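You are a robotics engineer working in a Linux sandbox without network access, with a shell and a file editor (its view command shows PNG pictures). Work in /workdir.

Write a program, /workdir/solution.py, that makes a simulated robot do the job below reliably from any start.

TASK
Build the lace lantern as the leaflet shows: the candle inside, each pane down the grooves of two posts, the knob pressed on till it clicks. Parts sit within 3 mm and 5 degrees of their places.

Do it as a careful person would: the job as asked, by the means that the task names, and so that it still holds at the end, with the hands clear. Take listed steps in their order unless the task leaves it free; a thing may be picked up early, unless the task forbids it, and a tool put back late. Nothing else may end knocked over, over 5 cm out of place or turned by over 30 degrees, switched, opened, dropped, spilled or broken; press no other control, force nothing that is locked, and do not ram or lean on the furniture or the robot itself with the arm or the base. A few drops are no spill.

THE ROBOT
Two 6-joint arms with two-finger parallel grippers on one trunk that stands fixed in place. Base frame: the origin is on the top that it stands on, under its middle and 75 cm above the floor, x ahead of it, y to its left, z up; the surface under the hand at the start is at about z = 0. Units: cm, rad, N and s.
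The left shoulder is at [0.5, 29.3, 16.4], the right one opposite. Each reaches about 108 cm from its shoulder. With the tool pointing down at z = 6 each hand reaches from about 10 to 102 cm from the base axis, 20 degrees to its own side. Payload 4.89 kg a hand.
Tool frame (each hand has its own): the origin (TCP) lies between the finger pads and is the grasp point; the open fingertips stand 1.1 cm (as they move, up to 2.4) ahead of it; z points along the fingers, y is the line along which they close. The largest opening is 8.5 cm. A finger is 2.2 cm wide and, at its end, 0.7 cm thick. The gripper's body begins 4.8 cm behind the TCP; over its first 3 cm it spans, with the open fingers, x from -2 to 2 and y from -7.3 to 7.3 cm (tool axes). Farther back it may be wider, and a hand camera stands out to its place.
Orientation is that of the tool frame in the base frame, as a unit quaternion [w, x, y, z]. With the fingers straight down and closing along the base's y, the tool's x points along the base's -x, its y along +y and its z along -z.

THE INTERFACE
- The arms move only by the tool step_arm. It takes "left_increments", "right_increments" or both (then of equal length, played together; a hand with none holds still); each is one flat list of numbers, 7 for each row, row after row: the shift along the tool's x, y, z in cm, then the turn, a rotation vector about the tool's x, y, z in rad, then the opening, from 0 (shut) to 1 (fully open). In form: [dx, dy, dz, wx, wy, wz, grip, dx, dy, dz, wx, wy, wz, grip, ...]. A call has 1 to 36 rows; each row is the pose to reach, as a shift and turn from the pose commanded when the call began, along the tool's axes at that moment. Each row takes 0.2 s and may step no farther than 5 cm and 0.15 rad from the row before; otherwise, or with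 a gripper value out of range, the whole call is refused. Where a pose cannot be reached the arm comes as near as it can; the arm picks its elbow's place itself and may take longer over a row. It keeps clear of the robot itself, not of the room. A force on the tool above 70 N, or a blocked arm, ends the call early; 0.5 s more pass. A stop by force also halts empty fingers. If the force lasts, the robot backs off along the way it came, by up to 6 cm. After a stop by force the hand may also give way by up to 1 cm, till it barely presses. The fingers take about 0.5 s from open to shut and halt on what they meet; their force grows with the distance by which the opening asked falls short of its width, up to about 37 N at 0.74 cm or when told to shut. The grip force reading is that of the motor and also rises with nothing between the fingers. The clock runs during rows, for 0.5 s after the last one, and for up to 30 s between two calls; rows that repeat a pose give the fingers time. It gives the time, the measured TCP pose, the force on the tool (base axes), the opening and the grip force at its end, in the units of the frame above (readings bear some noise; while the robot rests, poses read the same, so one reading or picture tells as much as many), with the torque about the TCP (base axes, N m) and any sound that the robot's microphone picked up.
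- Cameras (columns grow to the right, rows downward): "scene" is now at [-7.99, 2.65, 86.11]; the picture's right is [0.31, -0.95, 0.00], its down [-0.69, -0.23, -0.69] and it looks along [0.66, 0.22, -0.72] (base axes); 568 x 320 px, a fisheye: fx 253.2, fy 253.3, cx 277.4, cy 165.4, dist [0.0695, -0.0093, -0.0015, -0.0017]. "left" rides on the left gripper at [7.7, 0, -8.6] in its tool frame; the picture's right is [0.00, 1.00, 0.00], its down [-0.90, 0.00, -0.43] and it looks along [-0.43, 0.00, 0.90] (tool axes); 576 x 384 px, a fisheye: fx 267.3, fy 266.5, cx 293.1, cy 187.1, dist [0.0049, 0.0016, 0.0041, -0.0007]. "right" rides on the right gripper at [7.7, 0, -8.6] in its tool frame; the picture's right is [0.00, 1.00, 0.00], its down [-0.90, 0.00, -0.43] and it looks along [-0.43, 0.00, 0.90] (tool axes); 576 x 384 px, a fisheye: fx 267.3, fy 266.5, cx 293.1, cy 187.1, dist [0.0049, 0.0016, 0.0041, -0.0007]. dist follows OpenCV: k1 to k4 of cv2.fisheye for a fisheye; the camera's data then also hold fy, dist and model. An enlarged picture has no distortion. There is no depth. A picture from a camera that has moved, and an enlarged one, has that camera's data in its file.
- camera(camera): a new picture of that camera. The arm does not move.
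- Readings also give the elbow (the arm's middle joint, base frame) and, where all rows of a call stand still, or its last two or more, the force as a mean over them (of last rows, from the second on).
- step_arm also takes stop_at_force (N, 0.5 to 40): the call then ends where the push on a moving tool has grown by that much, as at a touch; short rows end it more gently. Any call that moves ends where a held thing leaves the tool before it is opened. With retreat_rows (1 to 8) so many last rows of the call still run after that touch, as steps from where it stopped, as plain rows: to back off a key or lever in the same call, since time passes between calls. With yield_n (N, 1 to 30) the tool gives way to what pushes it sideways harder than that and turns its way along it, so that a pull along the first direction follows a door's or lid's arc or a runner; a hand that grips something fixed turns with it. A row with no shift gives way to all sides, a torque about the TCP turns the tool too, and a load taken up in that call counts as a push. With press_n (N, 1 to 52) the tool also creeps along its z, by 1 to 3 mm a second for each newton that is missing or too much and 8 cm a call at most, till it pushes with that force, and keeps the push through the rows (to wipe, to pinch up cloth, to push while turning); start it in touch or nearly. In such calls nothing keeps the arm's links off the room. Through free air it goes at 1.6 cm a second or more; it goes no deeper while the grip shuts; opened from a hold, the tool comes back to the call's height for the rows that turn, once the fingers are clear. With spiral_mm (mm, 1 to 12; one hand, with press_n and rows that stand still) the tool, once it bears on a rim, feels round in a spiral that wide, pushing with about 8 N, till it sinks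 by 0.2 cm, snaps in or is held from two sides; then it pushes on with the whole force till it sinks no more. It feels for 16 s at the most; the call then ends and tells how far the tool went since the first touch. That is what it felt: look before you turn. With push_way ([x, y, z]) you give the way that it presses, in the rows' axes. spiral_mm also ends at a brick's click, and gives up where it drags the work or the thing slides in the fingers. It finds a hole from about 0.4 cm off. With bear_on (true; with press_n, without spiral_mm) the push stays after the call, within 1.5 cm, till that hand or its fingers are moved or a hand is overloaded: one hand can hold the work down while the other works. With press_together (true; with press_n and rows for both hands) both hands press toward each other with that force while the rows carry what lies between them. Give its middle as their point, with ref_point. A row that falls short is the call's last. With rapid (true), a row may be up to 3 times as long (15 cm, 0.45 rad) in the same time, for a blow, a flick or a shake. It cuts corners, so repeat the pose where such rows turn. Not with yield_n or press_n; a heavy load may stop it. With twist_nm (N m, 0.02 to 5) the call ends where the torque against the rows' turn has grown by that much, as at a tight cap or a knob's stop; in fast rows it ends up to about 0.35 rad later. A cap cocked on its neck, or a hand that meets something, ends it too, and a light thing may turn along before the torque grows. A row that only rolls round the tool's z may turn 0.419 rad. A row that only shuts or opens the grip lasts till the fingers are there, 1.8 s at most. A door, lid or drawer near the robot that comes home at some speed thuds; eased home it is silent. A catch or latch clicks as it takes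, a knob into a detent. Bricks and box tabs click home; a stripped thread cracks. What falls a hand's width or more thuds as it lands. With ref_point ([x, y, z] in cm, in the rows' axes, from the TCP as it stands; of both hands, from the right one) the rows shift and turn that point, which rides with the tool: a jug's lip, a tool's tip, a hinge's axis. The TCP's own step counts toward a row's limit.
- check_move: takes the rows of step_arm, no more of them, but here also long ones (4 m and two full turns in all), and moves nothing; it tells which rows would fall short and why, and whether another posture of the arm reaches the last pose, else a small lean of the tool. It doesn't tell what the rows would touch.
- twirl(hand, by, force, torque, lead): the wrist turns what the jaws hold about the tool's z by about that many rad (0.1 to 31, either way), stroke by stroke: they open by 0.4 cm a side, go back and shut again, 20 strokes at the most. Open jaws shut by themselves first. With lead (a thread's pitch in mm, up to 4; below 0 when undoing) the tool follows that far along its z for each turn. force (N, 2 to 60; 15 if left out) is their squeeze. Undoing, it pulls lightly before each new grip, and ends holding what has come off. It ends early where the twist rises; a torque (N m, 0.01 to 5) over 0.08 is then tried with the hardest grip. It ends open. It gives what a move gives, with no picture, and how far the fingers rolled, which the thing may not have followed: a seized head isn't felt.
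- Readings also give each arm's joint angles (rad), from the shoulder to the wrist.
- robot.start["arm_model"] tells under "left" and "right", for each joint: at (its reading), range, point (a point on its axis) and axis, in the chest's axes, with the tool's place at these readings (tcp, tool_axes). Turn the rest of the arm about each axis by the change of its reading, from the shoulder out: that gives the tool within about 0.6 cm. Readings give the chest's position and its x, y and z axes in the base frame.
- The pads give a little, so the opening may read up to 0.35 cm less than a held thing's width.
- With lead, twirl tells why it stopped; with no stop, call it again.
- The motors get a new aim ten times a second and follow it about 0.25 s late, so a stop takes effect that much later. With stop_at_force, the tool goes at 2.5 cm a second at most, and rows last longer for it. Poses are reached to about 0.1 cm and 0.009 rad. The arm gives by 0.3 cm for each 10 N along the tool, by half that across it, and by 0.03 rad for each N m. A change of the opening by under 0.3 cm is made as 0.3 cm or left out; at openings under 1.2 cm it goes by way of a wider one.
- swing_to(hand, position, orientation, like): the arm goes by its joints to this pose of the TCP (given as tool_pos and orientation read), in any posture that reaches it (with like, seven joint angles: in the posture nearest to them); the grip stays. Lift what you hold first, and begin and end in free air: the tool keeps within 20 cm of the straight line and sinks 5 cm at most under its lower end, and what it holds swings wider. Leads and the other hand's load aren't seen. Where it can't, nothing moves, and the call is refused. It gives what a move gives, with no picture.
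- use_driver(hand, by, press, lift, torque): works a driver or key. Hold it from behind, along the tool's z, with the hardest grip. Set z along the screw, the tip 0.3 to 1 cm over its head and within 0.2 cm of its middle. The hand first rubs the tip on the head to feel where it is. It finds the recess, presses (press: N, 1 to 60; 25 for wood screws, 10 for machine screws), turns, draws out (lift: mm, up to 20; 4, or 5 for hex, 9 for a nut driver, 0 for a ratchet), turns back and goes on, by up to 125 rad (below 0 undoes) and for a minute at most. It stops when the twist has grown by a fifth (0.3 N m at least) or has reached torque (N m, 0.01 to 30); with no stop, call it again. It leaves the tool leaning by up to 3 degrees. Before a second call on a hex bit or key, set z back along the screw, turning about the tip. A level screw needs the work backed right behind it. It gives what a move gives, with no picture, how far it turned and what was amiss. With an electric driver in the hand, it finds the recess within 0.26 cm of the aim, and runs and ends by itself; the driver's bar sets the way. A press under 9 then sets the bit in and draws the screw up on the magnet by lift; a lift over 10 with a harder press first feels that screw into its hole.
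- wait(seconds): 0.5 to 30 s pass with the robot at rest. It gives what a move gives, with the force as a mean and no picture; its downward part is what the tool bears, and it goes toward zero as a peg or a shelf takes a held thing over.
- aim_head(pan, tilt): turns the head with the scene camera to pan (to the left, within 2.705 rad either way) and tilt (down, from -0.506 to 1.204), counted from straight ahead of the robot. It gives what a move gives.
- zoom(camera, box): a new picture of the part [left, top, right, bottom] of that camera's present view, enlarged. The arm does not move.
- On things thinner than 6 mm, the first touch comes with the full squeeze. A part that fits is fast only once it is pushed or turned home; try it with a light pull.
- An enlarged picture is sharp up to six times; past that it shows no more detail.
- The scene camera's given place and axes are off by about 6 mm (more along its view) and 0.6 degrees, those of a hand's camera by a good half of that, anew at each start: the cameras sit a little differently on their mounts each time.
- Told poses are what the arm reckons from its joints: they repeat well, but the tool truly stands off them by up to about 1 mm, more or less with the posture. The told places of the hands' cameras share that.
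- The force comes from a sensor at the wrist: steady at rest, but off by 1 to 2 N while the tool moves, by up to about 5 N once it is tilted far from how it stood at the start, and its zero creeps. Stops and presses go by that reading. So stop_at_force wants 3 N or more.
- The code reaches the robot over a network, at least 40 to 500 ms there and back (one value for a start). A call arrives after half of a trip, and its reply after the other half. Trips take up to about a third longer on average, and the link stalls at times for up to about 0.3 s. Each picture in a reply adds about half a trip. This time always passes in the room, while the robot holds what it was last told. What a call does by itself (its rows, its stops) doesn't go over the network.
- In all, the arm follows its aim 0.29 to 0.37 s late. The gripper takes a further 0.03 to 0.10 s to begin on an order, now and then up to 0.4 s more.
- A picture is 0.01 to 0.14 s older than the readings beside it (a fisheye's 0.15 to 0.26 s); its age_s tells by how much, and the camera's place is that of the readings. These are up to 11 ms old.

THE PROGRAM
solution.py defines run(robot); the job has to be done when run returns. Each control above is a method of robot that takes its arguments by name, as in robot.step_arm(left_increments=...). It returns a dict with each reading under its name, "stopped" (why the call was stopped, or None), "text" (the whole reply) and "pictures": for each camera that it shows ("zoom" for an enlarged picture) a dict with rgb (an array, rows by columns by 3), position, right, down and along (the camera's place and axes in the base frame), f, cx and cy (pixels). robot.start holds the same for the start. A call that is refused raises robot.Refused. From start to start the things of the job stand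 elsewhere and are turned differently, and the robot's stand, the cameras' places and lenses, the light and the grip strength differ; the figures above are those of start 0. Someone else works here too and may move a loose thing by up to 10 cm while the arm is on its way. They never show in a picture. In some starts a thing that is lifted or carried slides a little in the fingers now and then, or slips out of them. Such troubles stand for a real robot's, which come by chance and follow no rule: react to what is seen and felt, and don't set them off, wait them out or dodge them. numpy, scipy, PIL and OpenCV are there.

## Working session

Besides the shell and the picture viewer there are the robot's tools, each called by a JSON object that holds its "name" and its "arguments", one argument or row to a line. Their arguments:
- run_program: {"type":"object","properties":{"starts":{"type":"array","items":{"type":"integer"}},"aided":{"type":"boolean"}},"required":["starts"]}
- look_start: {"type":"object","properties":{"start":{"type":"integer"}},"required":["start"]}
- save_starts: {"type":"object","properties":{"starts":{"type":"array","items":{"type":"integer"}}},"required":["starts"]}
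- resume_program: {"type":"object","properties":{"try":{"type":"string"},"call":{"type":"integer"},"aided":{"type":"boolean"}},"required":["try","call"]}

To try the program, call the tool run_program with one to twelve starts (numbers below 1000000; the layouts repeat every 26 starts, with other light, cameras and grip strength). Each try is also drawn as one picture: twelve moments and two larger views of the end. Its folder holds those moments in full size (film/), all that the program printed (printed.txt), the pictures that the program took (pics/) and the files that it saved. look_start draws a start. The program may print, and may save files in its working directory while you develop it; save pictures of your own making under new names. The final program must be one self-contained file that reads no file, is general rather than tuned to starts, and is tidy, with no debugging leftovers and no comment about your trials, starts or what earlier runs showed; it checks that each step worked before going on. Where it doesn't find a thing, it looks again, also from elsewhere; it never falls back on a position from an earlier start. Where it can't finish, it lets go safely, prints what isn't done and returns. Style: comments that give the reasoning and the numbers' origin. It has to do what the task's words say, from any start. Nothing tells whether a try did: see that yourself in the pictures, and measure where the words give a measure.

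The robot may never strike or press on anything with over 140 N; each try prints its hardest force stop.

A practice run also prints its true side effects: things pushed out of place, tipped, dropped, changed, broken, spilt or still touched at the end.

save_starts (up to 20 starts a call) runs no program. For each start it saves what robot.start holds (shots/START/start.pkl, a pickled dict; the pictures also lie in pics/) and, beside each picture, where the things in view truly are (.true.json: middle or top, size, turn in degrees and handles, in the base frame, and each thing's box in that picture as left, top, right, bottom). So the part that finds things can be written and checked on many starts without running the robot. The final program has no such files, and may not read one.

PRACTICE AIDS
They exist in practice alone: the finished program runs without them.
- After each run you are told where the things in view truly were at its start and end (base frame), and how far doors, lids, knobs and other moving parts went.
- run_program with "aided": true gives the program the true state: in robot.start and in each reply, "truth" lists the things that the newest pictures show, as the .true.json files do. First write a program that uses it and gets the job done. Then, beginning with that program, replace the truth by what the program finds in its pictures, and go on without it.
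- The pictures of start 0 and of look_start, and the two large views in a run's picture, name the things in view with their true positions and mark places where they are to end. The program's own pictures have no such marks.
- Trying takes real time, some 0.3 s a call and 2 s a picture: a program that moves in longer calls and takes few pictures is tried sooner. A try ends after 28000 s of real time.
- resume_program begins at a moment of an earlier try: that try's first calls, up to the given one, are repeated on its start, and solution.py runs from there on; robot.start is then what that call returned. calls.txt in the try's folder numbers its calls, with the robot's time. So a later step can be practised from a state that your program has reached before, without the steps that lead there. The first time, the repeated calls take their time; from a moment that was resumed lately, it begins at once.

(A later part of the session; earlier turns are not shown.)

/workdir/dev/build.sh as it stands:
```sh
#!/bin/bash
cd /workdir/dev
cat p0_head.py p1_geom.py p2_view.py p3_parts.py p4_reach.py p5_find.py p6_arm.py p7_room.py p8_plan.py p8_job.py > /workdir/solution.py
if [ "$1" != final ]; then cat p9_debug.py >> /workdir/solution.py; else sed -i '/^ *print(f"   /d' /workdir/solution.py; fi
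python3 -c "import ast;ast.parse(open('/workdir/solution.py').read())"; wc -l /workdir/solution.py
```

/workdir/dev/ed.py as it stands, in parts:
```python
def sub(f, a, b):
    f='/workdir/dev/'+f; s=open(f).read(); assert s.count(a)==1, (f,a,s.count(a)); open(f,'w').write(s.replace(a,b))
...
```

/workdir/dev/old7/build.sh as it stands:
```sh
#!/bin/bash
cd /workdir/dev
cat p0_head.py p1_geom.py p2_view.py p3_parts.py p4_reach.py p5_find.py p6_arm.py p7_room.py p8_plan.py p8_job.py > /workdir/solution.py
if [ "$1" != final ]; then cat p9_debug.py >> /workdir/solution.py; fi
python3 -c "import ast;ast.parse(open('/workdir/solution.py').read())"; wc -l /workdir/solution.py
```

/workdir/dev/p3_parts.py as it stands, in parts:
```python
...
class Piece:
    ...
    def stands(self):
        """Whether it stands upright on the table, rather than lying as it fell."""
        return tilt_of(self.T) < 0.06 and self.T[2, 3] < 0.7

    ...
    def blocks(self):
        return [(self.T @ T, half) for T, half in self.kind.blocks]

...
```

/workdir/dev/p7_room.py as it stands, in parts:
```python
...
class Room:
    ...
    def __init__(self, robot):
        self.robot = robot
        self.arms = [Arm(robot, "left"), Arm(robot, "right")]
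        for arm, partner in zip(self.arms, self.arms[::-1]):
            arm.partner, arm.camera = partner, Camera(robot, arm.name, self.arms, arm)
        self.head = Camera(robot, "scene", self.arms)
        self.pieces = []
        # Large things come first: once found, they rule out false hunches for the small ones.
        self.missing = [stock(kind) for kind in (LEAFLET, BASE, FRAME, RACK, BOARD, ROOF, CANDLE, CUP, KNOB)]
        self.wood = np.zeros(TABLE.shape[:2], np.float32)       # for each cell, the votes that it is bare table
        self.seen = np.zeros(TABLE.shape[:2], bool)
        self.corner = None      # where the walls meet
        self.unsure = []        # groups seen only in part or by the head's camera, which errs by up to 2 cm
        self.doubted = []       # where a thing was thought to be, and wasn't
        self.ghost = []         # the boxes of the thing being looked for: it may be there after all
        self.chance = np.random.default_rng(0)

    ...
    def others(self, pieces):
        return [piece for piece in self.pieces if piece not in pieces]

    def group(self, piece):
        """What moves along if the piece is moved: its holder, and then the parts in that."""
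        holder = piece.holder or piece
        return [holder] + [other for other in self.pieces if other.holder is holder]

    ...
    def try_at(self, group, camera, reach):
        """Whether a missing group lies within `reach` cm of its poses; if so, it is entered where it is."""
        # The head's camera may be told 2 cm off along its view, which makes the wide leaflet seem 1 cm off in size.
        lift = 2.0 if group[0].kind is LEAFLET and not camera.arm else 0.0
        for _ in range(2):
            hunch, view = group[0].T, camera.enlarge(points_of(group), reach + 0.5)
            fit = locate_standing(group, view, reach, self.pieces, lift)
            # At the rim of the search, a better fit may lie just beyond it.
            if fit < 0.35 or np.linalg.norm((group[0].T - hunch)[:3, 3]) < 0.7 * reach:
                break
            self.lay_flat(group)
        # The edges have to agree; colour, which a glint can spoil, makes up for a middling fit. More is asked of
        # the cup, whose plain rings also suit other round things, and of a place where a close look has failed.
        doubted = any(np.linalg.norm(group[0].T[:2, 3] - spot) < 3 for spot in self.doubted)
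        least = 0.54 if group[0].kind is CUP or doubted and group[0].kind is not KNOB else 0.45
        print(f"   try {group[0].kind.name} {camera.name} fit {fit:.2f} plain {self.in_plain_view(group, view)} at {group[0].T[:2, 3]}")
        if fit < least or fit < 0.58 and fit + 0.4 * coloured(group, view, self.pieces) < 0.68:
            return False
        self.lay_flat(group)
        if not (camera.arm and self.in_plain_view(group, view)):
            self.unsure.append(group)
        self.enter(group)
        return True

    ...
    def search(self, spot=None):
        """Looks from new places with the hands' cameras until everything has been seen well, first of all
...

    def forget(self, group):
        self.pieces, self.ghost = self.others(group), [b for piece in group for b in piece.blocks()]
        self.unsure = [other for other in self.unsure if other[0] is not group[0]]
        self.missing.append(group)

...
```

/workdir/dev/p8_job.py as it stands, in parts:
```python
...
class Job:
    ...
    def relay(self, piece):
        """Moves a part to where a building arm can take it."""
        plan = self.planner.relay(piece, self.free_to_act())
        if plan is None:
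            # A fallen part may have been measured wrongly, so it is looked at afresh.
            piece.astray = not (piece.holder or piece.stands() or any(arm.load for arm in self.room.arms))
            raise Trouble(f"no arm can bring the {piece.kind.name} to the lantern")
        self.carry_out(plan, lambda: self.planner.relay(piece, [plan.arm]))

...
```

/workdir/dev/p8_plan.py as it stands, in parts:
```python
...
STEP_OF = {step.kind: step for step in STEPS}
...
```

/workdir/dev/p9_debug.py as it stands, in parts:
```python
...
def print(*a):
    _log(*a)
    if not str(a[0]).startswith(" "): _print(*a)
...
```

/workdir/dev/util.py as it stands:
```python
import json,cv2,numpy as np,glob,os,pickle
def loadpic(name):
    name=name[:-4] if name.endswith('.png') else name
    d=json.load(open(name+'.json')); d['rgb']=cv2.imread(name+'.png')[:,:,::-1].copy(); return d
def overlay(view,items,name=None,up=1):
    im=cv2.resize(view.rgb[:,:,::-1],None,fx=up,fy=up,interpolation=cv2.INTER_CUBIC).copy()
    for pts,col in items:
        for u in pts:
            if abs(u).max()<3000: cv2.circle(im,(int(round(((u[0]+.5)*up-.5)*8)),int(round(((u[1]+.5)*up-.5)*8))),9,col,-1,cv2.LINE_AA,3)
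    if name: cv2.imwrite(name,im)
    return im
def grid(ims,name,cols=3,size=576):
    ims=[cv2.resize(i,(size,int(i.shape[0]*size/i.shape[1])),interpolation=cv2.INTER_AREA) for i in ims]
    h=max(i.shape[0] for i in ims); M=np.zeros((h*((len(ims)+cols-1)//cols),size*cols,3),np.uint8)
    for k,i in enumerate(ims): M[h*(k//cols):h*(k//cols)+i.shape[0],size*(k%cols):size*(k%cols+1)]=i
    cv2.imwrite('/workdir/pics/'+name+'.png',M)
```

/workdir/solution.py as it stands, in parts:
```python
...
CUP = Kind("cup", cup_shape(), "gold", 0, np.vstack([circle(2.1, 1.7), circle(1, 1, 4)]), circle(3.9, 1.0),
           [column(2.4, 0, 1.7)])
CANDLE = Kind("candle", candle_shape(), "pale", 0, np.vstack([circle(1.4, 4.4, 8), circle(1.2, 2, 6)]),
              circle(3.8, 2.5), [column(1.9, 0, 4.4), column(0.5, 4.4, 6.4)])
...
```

View /workdir/dev/sheet.png

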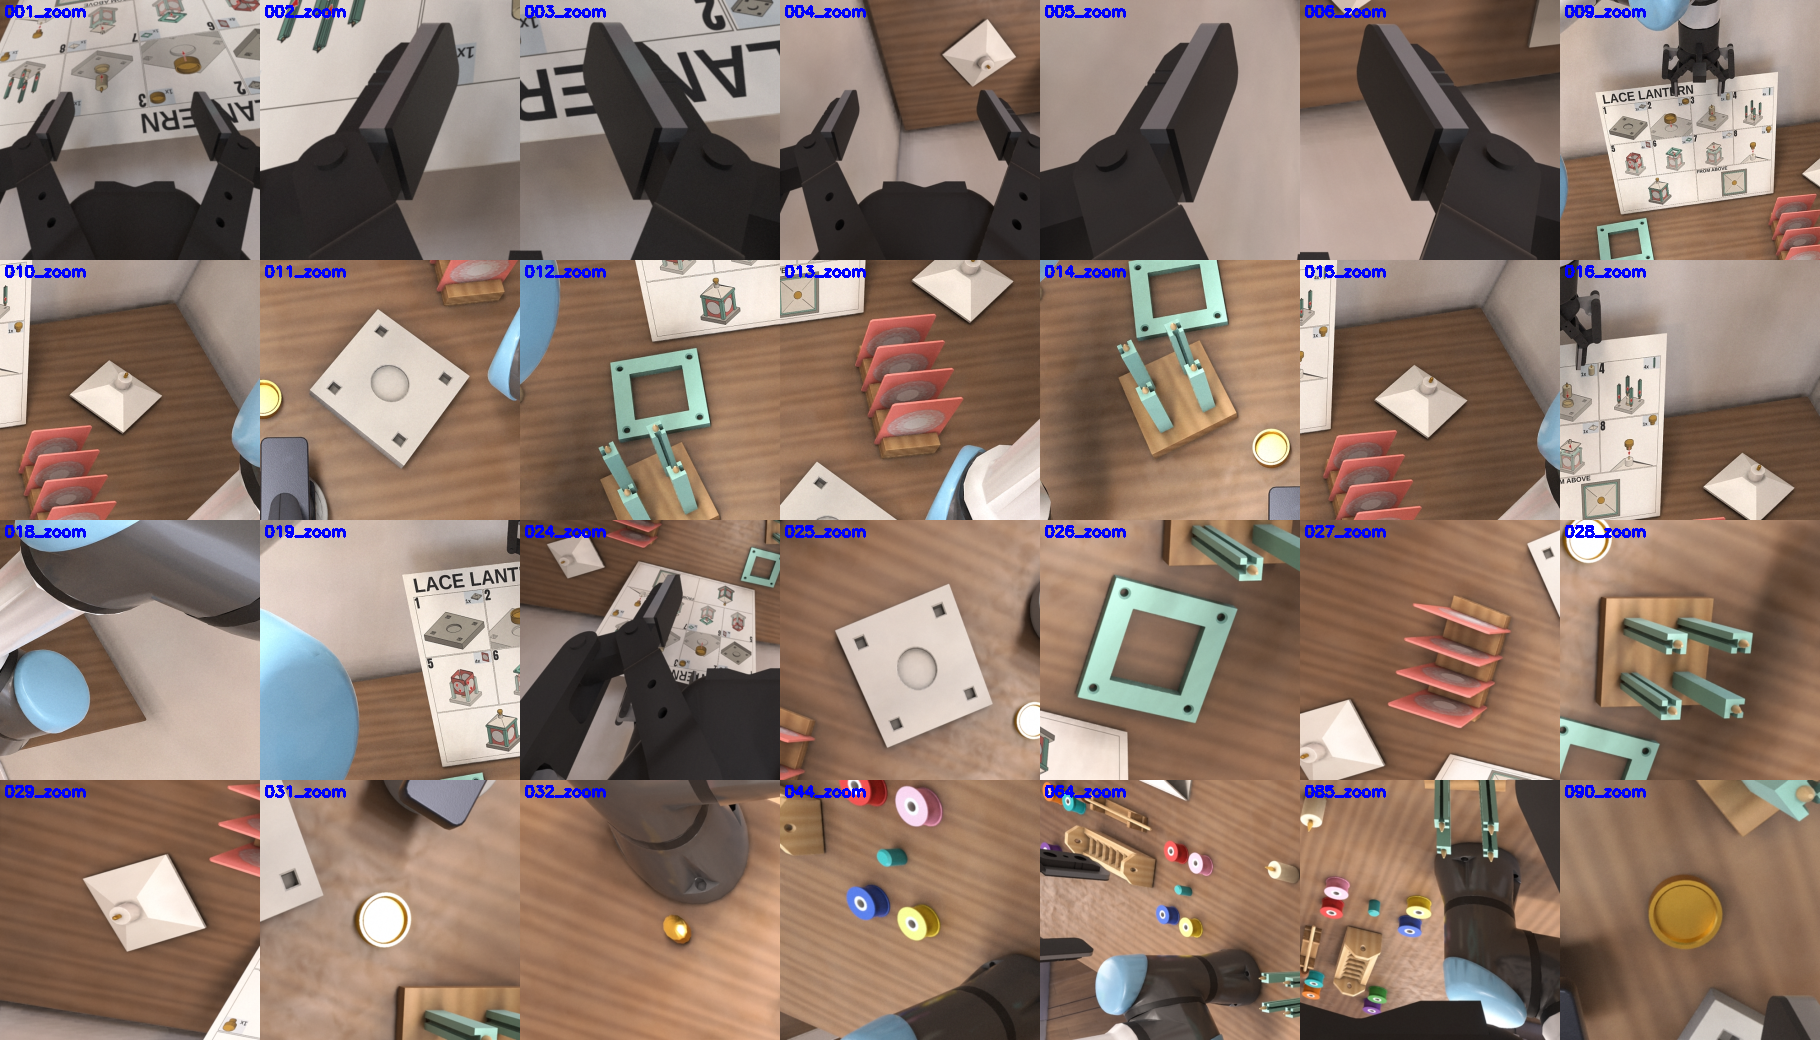

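{"name": "run_program", "arguments": {
  "starts": [197]
}}

```text
start 197: the program ran to its end; ended at 119 s after 82 calls; force stops 0; side effects: none; picture: runs/043_start197/film.png
truly, at the start (base frame, cm): lantern base middle [16.1, -13.9, 1.1], turned -41.0 degrees; candle cup middle [14.5, 2.7, 0.9], turned -80.0 degrees; flameless candle middle [38.3, 38.5, 3.2], turned -74.0 degrees; corner post middle [17.5, 16.6, 8.0], turned -63.0 degrees; lace pane middle [30.6, -26.6, 6.6], turned -84.0 degrees; corner post middle [22.9, 19.4, 8.0], turned 27.0 degrees; lace pane middle [35.0, -26.2, 6.6], turned -84.0 degrees; corner post middle [20.3, 11.3, 8.0], turned -63.0 degrees; lace pane middle [39.5, -25.7, 6.6], turned -84.0 degrees; corner post middle [25.6, 14.0, 8.0], turned -153.0 degrees; lace pane middle [44.0, -25.3, 6.6], turned -84.0 degrees; top frame middle [38.2, 16.6, 0.6], turned -79.0 degrees; lantern roof middle [59.9, -40.3, 3.5], turned -47.0 degrees; roof knob middle [16.6, -38.3, 1.6], turned 9.0 degrees; leaflet middle [60.2, -0.8, 13.3], turned -81.0 degrees; pane rack middle [37.3, -26.0, 1.5], turned -84.0 degrees
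truly, at the end (base frame, cm): lantern base middle [16.1, -13.9, 1.1], turned -41.0 degrees; candle cup middle [14.5, 2.7, 0.9], turned -80.0 degrees; flameless candle middle [38.3, 38.5, 3.2], turned -74.0 degrees; corner post middle [17.5, 16.6, 8.0], turned -63.0 degrees; lace pane middle [30.6, -26.6, 6.6], turned -84.0 degrees; corner post middle [22.9, 19.4, 8.0], turned 27.0 degrees; lace pane middle [35.0, -26.2, 6.6], turned -84.0 degrees; corner post middle [20.3, 11.3, 8.0], turned -63.0 degrees; lace pane middle [39.5, -25.7, 6.6], turned -84.0 degrees; corner post middle [25.6, 14.0, 8.0], turned -153.0 degrees; lace pane middle [44.0, -25.3, 6.6], turned -84.0 degrees; top frame middle [38.2, 16.6, 0.6], turned -79.0 degrees; lantern roof middle [59.9, -40.3, 3.5], turned -47.0 degrees; roof knob middle [16.6, -38.3, 1.6], turned 9.0 degrees; post board middle [21.6, 15.3, 1.1], turned -63.0 degrees
Trying again: no arm can bring the cup to the lantern.
Trying again: no arm can bring the cup to the lantern.
Trying again: no arm can bring the cup to the lantern.
Trying again: no arm can bring the cup to the lantern.
Trying again: no arm can bring the cup to the lantern.
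Trying again: no arm can bring the cup to the lantern.
Trying again: no arm can bring the cup to the lantern.
Trying again: no arm can bring the cup to the lantern.
Stopped: no arm can bring the cup to the lantern.
Not built in: cup, candle, post, pane, frame, roof, knob.
END real 1409 cpu 1341 pics 49
```

```bash
cd /workdir; cut -c1-210 runs/043_start197/log.txt; cat dev/st.py dev/lib.py
```

```text
   0.0 c1   locate#1 p1 finger padsx1 fit 0.79 col 0.00 d [-0.6   0.12  0.3 ] [ 2. -2.  1.] -> [60.50 -1.82 28.69 yaw -179.9 tilt 0.2]
   0.0 c3 mount left [-0.13 -0.36 -0.56] [4.59 0.74 0.59]
   0.0 c4   locate#2 p4 finger padsx1 fit 0.84 col 0.00 d [-0.37  0.46  0.22] [3. 1. 3.] -> [51.45 -54.84 28.33 yaw 179.9 tilt 0.2]
   0.0 c6 mount right [-0.52 -0.23 -0.36] [ 0.66  4.34 -1.81]
   2.8 c7 scan scene missing ['leaflet', 'base', 'frame', 'pane rack', 'post board', 'roof', 'candle', 'cup', 'knob']
   2.8 c9   anding#3 p8 leafletx1 fit 0.86 col 0.90 d [-0.84 -1.98  0.52] [ 0.  0. 64.] -> [59.95 0.14 0.52 yaw -80.5 tilt 0.0]
   2.8 c9    try leaflet scene fit 0.86 plain True at [59.95  0.14]
   2.8 c10   anding#4 p9 basex1 fit 0.33 col 0.58 d [-0.88 -0.46  0.  ] [ 0.  0. 47.] -> [59.14 -40.93 0.00 yaw 43.9 tilt 0.0]
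   2.8 c10    try base scene fit 0.33 plain True at [ 59.14 -40.93]
   2.8 c11   anding#5 p10 basex1 fit 0.88 col 0.86 d [-0.73  0.07  0.12] [ 0.  0. 31.] -> [15.96 -13.50 0.12 yaw 49.9 tilt 0.0]
   2.8 c11    try base scene fit 0.88 plain False at [ 15.96 -13.5 ]
   2.8 c12   anding#6 p11 framex1 fit 0.80 col 0.88 d [-0.31 -0.13  0.23] [  0.   0. 202.] -> [37.69 17.37 0.23 yaw 11.6 tilt 0.0]
   2.8 c12    try frame scene fit 0.80 plain True at [37.69 17.37]
   2.8 c13   anding#7 p12 pane rackx5 fit 0.67 col 0.97 d [-0.78 -1.22  0.17] [  0.   0. 123.] -> [37.21 -25.29 0.17 yaw 96.5 tilt 0.0]
   2.8 c13    try pane rack scene fit 0.67 plain True at [ 37.21 -25.29]
   2.8 c14   anding#8 p13 post boardx5 fit 0.70 col 0.82 d [ 0.05 -0.12  0.21] [  0.   0. 244.] -> [21.08 15.90 0.21 yaw 27.7 tilt 0.0]
   2.8 c14    try post board scene fit 0.70 plain True at [21.08 15.9 ]
   2.8 c15   anding#9 p14 roofx1 fit 0.79 col 0.95 d [-0.23 -0.27  0.11] [  0.   0. -74.] -> [60.05 -39.36 0.11 yaw 43.9 tilt 0.0]
   2.8 c15    try roof scene fit 0.79 plain True at [ 60.05 -39.36]
   2.8 c16   anding#10 p15 candlex1 fit 0.15 col 0.04 d [2.16 1.26 0.01] [0. 0. 0.] -> [82.66 -27.24 0.01 yaw 0.0 tilt 0.0]
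   2.8 c16    try candle scene fit 0.15 plain False at [ 82.66 -27.24]
   2.8 c17   anding#11 p16 candlex1 fit 0.17 col 0.17 d [ 1.18  1.97 -0.  ] [0. 0. 0.] -> [21.68 -67.53 -0.00 yaw 0.0 tilt 0.0]
   2.8 c17    try candle scene fit 0.17 plain True at [ 21.68 -67.53]
   2.8 c18   anding#12 p17 candlex1 fit 0.13 col 0.29 d [-1.5  -1.76 -0.  ] [0. 0. 0.] -> [67.00 26.24 -0.00 yaw 0.0 tilt 0.0]
   2.8 c18    try candle scene fit 0.13 plain True at [67.   26.24]
  13.5 c20 scan right missing ['candle', 'cup', 'knob']
  13.5 c22   anding#13 p19 leafletx1 fit 0.87 col 0.91 d [0.96 0.16 0.11] [ 0.  0. -6.] -> [60.26 -0.78 0.11 yaw -80.9 tilt 0.0]
  13.5 c22    try leaflet right fit 0.87 plain True at [60.26 -0.78]
  13.5 c23   anding#14 p20 basex1 fit 0.88 col 0.76 d [-0.24 -0.4   0.01] [ 0.  0. -8.] -> [16.11 -13.94 0.01 yaw 49.4 tilt 0.0]
  13.5 c23    try base right fit 0.88 plain True at [ 16.11 -13.94]
  13.5 c24   anding#15 p21 framex1 fit 0.80 col 0.94 d [ 0.28 -0.74 -0.05] [ 0.  0. -8.] -> [38.11 16.70 -0.05 yaw 11.1 tilt 0.0]
  13.5 c24    try frame right fit 0.80 plain True at [38.11 16.7 ]
  13.5 c25   anding#16 p22 pane rackx5 fit 0.64 col 0.95 d [-0.66  0.09 -0.04] [ 0.  0. -8.] -> [37.20 -25.96 -0.04 yaw 96.0 tilt 0.0]
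  13.5 c25    try pane rack right fit 0.64 plain True at [ 37.2  -25.96]
  13.5 c26   anding#17 p23 post boardx5 fit 0.72 col 0.78 d [ 0.09 -0.69  0.02] [ 0.  0. -9.] -> [21.48 15.32 0.02 yaw 27.2 tilt 0.0]
  13.5 c26    try post board right fit 0.72 plain True at [21.48 15.32]
  13.5 c27   anding#18 p24 roofx1 fit 0.82 col 0.95 d [-0.68 -0.45  0.12] [ 0.  0. -7.] -> [59.87 -40.15 0.12 yaw 43.5 tilt 0.0]
  13.5 c27    try roof right fit 0.82 plain True at [ 59.87 -40.15]
  13.5 c28   anding#19 p25 candlex1 fit 0.46 col 0.78 d [-0.12 -0.33  0.04] [0. 0. 0.] -> [14.88 2.17 0.04 yaw 0.0 tilt 0.0]
  13.5 c28    try candle right fit 0.46 plain True at [14.88  2.17]
  13.5 c29   anding#20 p26 knobx1 fit 0.65 col 0.80 d [ 0.06  0.11 -0.  ] [0. 0. 0.] -> [16.56 -38.39 -0.00 yaw 0.0 tilt 0.0]
  13.5 c29    try knob right fit 0.65 plain True at [ 16.56 -38.39]
  27.2 c33 scan right missing ['cup']
  27.2 c34 scan scene missing ['cup']
  33.7 c37 scan left missing ['cup']
  33.7 c39   anding#21 p30 cupx1 fit 0.31 col 0.12 d [-1.62  2.16  0.03] [0. 0. 0.] -> [8.88 61.16 0.03 yaw 0.0 tilt 0.0]
  33.7 c39    try cup left fit 0.31 plain True at [ 8.88 61.16]
  37.4 c41 scan right missing ['cup']
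  37.4 c42 scan scene missing ['cup']
  41.9 c45 scan right missing ['cup']
  45.5 c48 scan left missing ['cup']
  45.5 c49 scan scene missing ['cup']
  50.4 c52 scan right missing ['cup']
  55.6 c55 scan right missing ['cup']
  55.6 c57   anding#22 p38 cupx1 fit 0.40 col 0.82 d [-0.12 -0.12  0.01] [0. 0. 0.] -> [10.38 58.38 0.01 yaw 0.0 tilt 0.0]
  55.6 c57    try cup right fit 0.40 plain False at [10.38 58.38]
  55.6 c57 scan scene missing ['cup']
  60.2 c60 scan right missing ['cup']
  65.4 c63 scan right missing ['cup']
  65.4 c64 scan scene missing ['cup']
  69.1 c67 scan left missing ['cup']
  73.4 c70 scan left missing ['cup']
  73.4 c71 scan scene missing ['cup']
  78.0 c74 scan right missing ['cup']
  78.0 c76   anding#23 p47 cupx1 fit 0.37 col 0.71 d [-0.77  0.5   0.01] [0. 0. 0.] -> [10.23 58.00 0.01 yaw 0.0 tilt 0.0]
  78.0 c76    try cup right fit 0.37 plain False at [10.23 58.  ]
  82.1 c78 scan left missing ['cup']
  82.1 c80   anding#24 p49 cupx1 fit 0.70 col 0.88 d [ 0.11 -0.27  0.  ] [0. 0. 0.] -> [14.61 2.73 0.00 yaw 0.0 tilt 0.0]
  82.1 c80    try cup left fit 0.70 plain False at [14.61  2.73]
 119.2 c82 STATE cup
 119.2 c82 Trying again: no arm can bring the cup to the lantern.
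 119.2 c82 STATE cup
 119.2 c82 Trying again: no arm can bring the cup to the lantern.
 119.2 c82 STATE cup
 119.2 c82 Trying again: no arm can bring the cup to the lantern.
 119.2 c82 STATE cup
 119.2 c82 Trying again: no arm can bring the cup to the lantern.
 119.2 c82 STATE cup
 119.2 c82 Trying again: no arm can bring the cup to the lantern.
 119.2 c82 STATE cup
 119.2 c82 Trying again: no arm can bring the cup to the lantern.
 119.2 c82 STATE cup
 119.2 c82 Trying again: no arm can bring the cup to the lantern.
 119.2 c82 STATE cup
 119.2 c82 Trying again: no arm can bring the cup to the lantern.
 119.2 c82 Stopped: no arm can bring the cup to the lantern.
 119.2 c82 Not built in: cup, candle, post, pane, frame, roof, knob.
 119.2 c82 END real 1409 cpu 1341 pics 49
from lib import *
import pickle
class U(pickle.Unpickler):
    def persistent_load(self,p):
        if p[0]=='kind': return next(k for k in globals().values() if isinstance(k,Kind) and k.name==p[1])
        if p[0]=='step': return next(k for k in STEPS if k.kind.name==p[1])
        return None if p[0] in('robot','img') else globals()[p[1]]
def state(run,call): return U(open(f'/workdir/runs/{run}/state_{call}.pkl','rb')).load()
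import os
for _p in ('p1_geom','p2_view','p3_parts','p4_reach','p5_find','p6_arm','p7_room','p8_plan','p8_job'):
    if os.path.exists(f'/workdir/dev/{_p}.py'): exec(compile(open(f'/workdir/dev/{_p}.py').read(),_p,'exec'))
from truth import things,start
from util import *
import time
np.set_printoptions(precision=3,suppress=True,linewidth=170)
NAMES={'lantern base':BASE,'candle cup':CUP,'flameless candle':CANDLE,'corner post':POST,'lace pane':PANE,'top frame':FRAME,'lantern roof':ROOF,'roof knob':KNOB,'leaflet':LEAFLET,'pane rack':RACK,'post board':BOARD}
def true_pieces(T):
    P=[Piece(NAMES[t['name']],level(*t['centre'][:2],t['foot_top_z'][0],np.radians(t['yaw']))) for t in T if t['name'] in NAMES]
    for h,k in ((RACK,PANE),(BOARD,POST)):
        parts=[p for p in P if p.kind is k]
        if not any(p.kind is h for p in P): P.append(Piece(h,level(*np.mean([p.T[:2,3] for p in parts],0),0,yaw_of(parts[0].T))))
        H=[q for q in P if q.kind is h][0]
        for p in parts: p.holder=H; p.place=inverse(H.T)@p.T
    return P
```

```bash
cd /workdir; cat > dev/t_fits.py <<'EOF'
import glob,re,collections,numpy as np
acc=collections.defaultdict(list); runs=0; mids=collections.Counter(); false=[]
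for f in sorted(glob.glob('runs/0[34]*/log.txt')):
    L=open(f).read().split('\n'); runs+=1; col=0; seen=collections.defaultdict(list); first=True
    for l in L:
        if 'STATE' in l: break
        m=re.search(r'anding#\d+ p\d+ .* col (-?[\d.]+)',l)
        if m: col=float(m[1])
        m=re.search(r'try (.+) (scene|left|right) fit ([\d.]+) plain (\w+) at \[\s*(\S+)\s+(\S+)\s*\]',l)
        if m:
            k,cam,fit,plain=m[1],m[2],float(m[3]),m[4]=='True'; p=np.array([float(m[5]),float(m[6])])
            ok=fit>=(0.54 if k=='cup' else 0.45) and (fit>=0.58 or fit+0.4*col>=0.68)
            if ok: seen[k].append((fit,col,cam,plain,p))
    for k,v in seen.items():
        for i,(fit,col,cam,plain,p) in enumerate(v):
            wrong=np.linalg.norm(p-v[-1][4])>3
            if wrong: false.append((f.split('/')[1],k,fit,col,cam,plain))
            elif cam!='scene' and plain:
                acc[k].append(fit)
                if i==0 and fit<0.58: mids[k]+=1
print(runs,'runs; first sightings by a hand with a middling fit:',dict(mids))
for k,v in acc.items(): print(k,len(v),np.percentile(v,[0,1,5,25,50]).round(2))
for x in false: print(x)
EOF
python3 dev/t_fits.py; grep -h "Trying again" runs/0[34]*/log.txt | sed 's/.*Trying again: //' | cut -c1-60 | sort | uniq -c | sort -rn
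```

```text
100 runs; first sightings by a hand with a middling fit: {'knob': 19, 'post board': 1, 'candle': 1}
frame 97 [0.74 0.74 0.76 0.78 0.79]
pane rack 97 [0.56 0.6  0.62 0.66 0.7 ]
post board 97 [0.54 0.56 0.6  0.64 0.68]
roof 97 [0.67 0.69 0.71 0.74 0.77]
cup 96 [0.56 0.6  0.63 0.67 0.7 ]
knob 97 [0.47 0.51 0.52 0.55 0.59]
base 97 [0.76 0.79 0.82 0.85 0.86]
candle 97 [0.46 0.59 0.65 0.7  0.72]
leaflet 85 [0.48 0.53 0.59 0.72 0.8 ]
('033_start103', 'pane rack', 0.67, 0.94, 'scene', False)
('033_start95', 'base', 0.47, 0.69, 'scene', False)
('035_start110', 'roof', 0.79, 0.95, 'right', True)
('039_start156', 'leaflet', 0.45, 0.93, 'scene', True)
('039_start156', 'leaflet', 0.5, 0.54, 'left', False)
('040_start168', 'base', 0.49, 0.77, 'scene', False)
      8 the cup isn't where it was.
      8 no arm can bring the cup to the lantern.
      7 the right arm can't take that way.
      7 no arm can bring the knob to the lantern.
      5 the pane left the fingers.
      4 the roof left the fingers.
      4 the knob isn't where it was.
      3 the right arm stopped short (None).
      3 the frame left the fingers.
      3 nothing bears the frame where it should stand.
      3 no arm can bring the pane to the lantern.
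      2 the roof isn't where it was.
      2 the knob left the fingers.
      2 the candle isn't where it was.
      1 the post left the fingers.
      1 the post has slid in the fingers.
      1 the pane has turned in the fingers.
      1 the pane had slid too far in the fingers.
      1 the pane doesn't show in its place.
      1 the knob doesn't show in its place.
      1 the fingers met something on their way to the frame.
```

```bash
cd /workdir/dev; grep -n "unsure\|doubted" p*.py; cat ed.py; grep -n 'print(f"   ' p*.py
```

```text
p7_room.py:22:        self.unsure = []        # groups seen only in part or by the head's camera, which errs by up to 2 cm
p7_room.py:23:        self.doubted = []       # where a thing was thought to be, and wasn't
p7_room.py:61:        for group in list(self.unsure) if camera.arm else ():
p7_room.py:65:                    self.doubted.append(group[0].T[:2, 3])
p7_room.py:103:        doubted = any(np.linalg.norm(group[0].T[:2, 3] - spot) < 3 for spot in self.doubted)
p7_room.py:104:        least = 0.54 if group[0].kind is CUP or doubted and group[0].kind is not KNOB else 0.45
p7_room.py:110:            self.unsure.append(group)
p7_room.py:128:            if not self.missing and (not self.unsure or look > 7):
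p7_room.py:138:        self.unsure = []
p7_room.py:143:        """Moves a hand's camera to where it shows much of what is unsure and of the table not yet seen."""
p7_room.py:144:        cells = TABLE[::6, ::6][(self.area() & ~self.seen & bool(self.missing or not self.unsure))[::6, ::6]]
p7_room.py:148:        corners = [list(itertools.product(*zip(p.min(0), p.max(0)))) for p in map(points_of, self.unsure)]
p7_room.py:191:        self.doubted.append(group[0].T[:2, 3])
p7_room.py:198:        self.search(self.doubted[-1])
p7_room.py:202:        self.unsure = [other for other in self.unsure if other[0] is not group[0]]
def sub(f, a, b):
    f='/workdir/dev/'+f; s=open(f).read(); assert s.count(a)==1, (f,a,s.count(a)); open(f,'w').write(s.replace(a,b))
def cut(f, a, b, new):
    """replace from marker a up to (not including) marker b"""
    f='/workdir/dev/'+f; s=open(f).read(); assert s.count(a)==1,(f,a,s.count(a)); i=s.index(a); j=s.index(b,i+1) if b else len(s); open(f,'w').write(s[:i]+new+s[j:])
p6_arm.py:82:        print(f"   slipped, width {self.width}")
p7_room.py:105:        print(f"   try {group[0].kind.name} {camera.name} fit {fit:.2f} plain {self.in_plain_view(group, view)} at {group[0].T[:2, 3]}")
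p7_room.py:238:            print(f"   seek {kind.name} close {len(close)} fit {fit:.2f} {_fmt(hunch.T)} {T is not None and _fmt(T)}")
p8_job.py:106:        print(f"   confirm {piece.kind.name} fit {fit:.2f} {there} col {coloured([piece], view, room.others([piece])):.2f}")
p8_job.py:174:        print(f"   regripped at {_fmt(pane.T)} meant {_fmt(plan.seat.pose())} width {arm.width}")
p8_job.py:194:        print(f"   touched {piece.kind.name} proud {proud():.2f} aside {aside} force {arm.force}")
p8_job.py:206:            print(f"   pushed proud {proud():.2f} force {arm.force}")
```

```bash
cd /workdir/dev; mkdir -p old8; cp p*.py old8/; python3 - <<'EOF'
from ed import *
sub('p7_room.py','''    def forget(self, group):
        self.pieces, self.ghost = self.others(group), [b for piece in group for b in piece.blocks()]
''','''    def review(self):
        """Leaves the loose parts that stand on the table to be sought anew, as one may have been taken for another."""
        for piece in [p for p in self.pieces if p.kind in STEP_OF and p.stands() and not (p.holder or p.astray)]:
            self.forget([piece])
        self.seen[:] = False

    def forget(self, group):
        self.pieces = self.others(group)
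        self.ghost += [b for piece in group for b in piece.blocks()]
''')
sub('p7_room.py','''# the boxes of the thing being looked for: it may be there after all''','''# the boxes of what is being looked for: it may be there after all''')
sub('p8_job.py','''            # A fallen part may have been measured wrongly, so it is looked at afresh.
            piece.astray = not (piece.holder or piece.stands() or any(arm.load for arm in self.room.arms))
''','''            # What bars the way may be a mistake, so a fallen part is measured afresh, or else all that stand about.
            if not any(arm.load for arm in self.room.arms):
                piece.astray = not (piece.holder or piece.stands())
                if not piece.astray:
                    self.room.review()
''')
EOF
./build.sh; grep -h "try candle" ../runs/0[34]*/log.txt | awk '{print $5, $7, $9}' | awk '$2>=0.4{k=$1=="scene"?"head":"hand"; b=int($2*20)/20; c[k" "$3" "b]++} END{for(x in c) print x, c[x]}' | sort
```

```text
2682 /workdir/solution.py
hand False 0.55 1
hand False 0.65 1
hand True 0.45 1
hand True 0.6 4
hand True 0.65 19
hand True 0.7 52
hand True 0.75 21
hand True 0.8 2
head True 0.5 1
head True 0.55 8
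head True 0.6 6
head True 0.65 13
head True 0.7 25
head True 0.75 3
```

{"name": "run_program", "arguments": {
  "starts": [197]
}}

```text
start 197: the program ran to its end; ended at 642 s after 387 calls; force stops 0; side effects: none; picture: runs/044_start197/film.png
truly, at the start (base frame, cm): lantern base middle [16.1, -13.9, 1.1], turned -41.0 degrees; candle cup middle [14.5, 2.7, 0.9], turned -80.0 degrees; flameless candle middle [38.3, 38.5, 3.2], turned -74.0 degrees; corner post middle [17.5, 16.6, 8.0], turned -63.0 degrees; lace pane middle [30.6, -26.6, 6.6], turned -84.0 degrees; corner post middle [22.9, 19.4, 8.0], turned 27.0 degrees; lace pane middle [35.0, -26.2, 6.6], turned -84.0 degrees; corner post middle [20.3, 11.3, 8.0], turned -63.0 degrees; lace pane middle [39.5, -25.7, 6.6], turned -84.0 degrees; corner post middle [25.6, 14.0, 8.0], turned -153.0 degrees; lace pane middle [44.0, -25.3, 6.6], turned -84.0 degrees; top frame middle [38.2, 16.6, 0.6], turned -79.0 degrees; lantern roof middle [59.9, -40.3, 3.5], turned -47.0 degrees; roof knob middle [16.6, -38.3, 1.6], turned 9.0 degrees; leaflet middle [60.2, -0.8, 13.3], turned -81.0 degrees; pane rack middle [37.3, -26.0, 1.5], turned -84.0 degrees
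truly, at the end (base frame, cm): lantern base middle [16.1, -13.9, 1.1], turned -41.0 degrees; candle cup middle [16.1, -13.9, 2.5], turned -91.0 degrees; flameless candle middle [16.1, -13.8, 5.6], turned -144.0 degrees; corner post middle [8.8, -14.5, 8.0], turned -41.0 degrees; lace pane middle [20.2, -17.3, 8.2], turned -131.0 degrees; corner post middle [16.7, -21.3, 8.0], turned 48.0 degrees; lace pane middle [19.5, -10.0, 8.2], turned -41.0 degrees; corner post middle [15.6, -6.6, 8.0], turned -131.0 degrees; lace pane middle [12.7, -17.9, 8.2], turned -41.0 degrees; corner post middle [23.5, -13.4, 8.0], turned 140.0 degrees; lace pane middle [12.2, -10.5, 8.2], turned -131.0 degrees; top frame middle [16.2, -13.9, 14.8], turned -130.0 degrees; lantern roof middle [16.2, -14.0, 18.1], turned -130.0 degrees; roof knob middle [16.2, -14.0, 22.2], turned 29.0 degrees; pane rack middle [37.4, -26.0, 1.5], turned -84.0 degrees
Trying again: no arm can bring the cup to the lantern.
The lantern is built, and the knob has clicked.
END real 693 cpu 328 pics 121
```

```bash
cd /workdir/dev; python3 - <<'EOF'
from ed import *
sub('p7_room.py','''        # the cup, whose plain rings also suit other round things, and of a place where a close look has failed.
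''','''        # cup and candle, whose plain rings also suit other round things, and of a place where a close look has failed.
''')
sub('p7_room.py','''least = 0.54 if group[0].kind is CUP or doubted''','''least = 0.54 if group[0].kind in (CUP, CANDLE) or doubted''')
EOF
./build.sh final; awk 'length>120' ../solution.py; ./build.sh; sed -n '/Trying again/,/fetch cup/p' ../runs/044_start197/log.txt | grep -v anding | cut -c1-150 | head -40
```

```text
2540 /workdir/solution.py
2682 /workdir/solution.py
 115.7 c77 Trying again: no arm can bring the cup to the lantern.
 148.1 c79 scan left missing ['frame', 'roof', 'candle', 'knob', 'cup']
 148.1 c81    try frame left fit 0.78 plain True at [38.2  16.73]
 148.1 c82    try roof left fit 0.74 plain True at [ 59.93 -40.04]
 148.1 c83    try candle left fit 0.69 plain True at [38.28 38.75]
 148.1 c84    try knob left fit 0.54 plain True at [ 16.66 -38.25]
 159.6 c88 scan right missing ['cup']
 159.6 c89 scan scene missing ['cup']
 171.7 c94 scan right missing ['cup']
 171.7 c96    try cup right fit 0.67 plain False at [14.4   2.77]
 175.1 c98 scan left missing []
 175.1 c100    try cup left fit 0.70 plain True at [14.47  2.82]
 175.1 c100 STATE cup
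 175.1 c100 fetch cup left [14.47 2.82 2.76 yaw 120.0 tilt 0.0]
```

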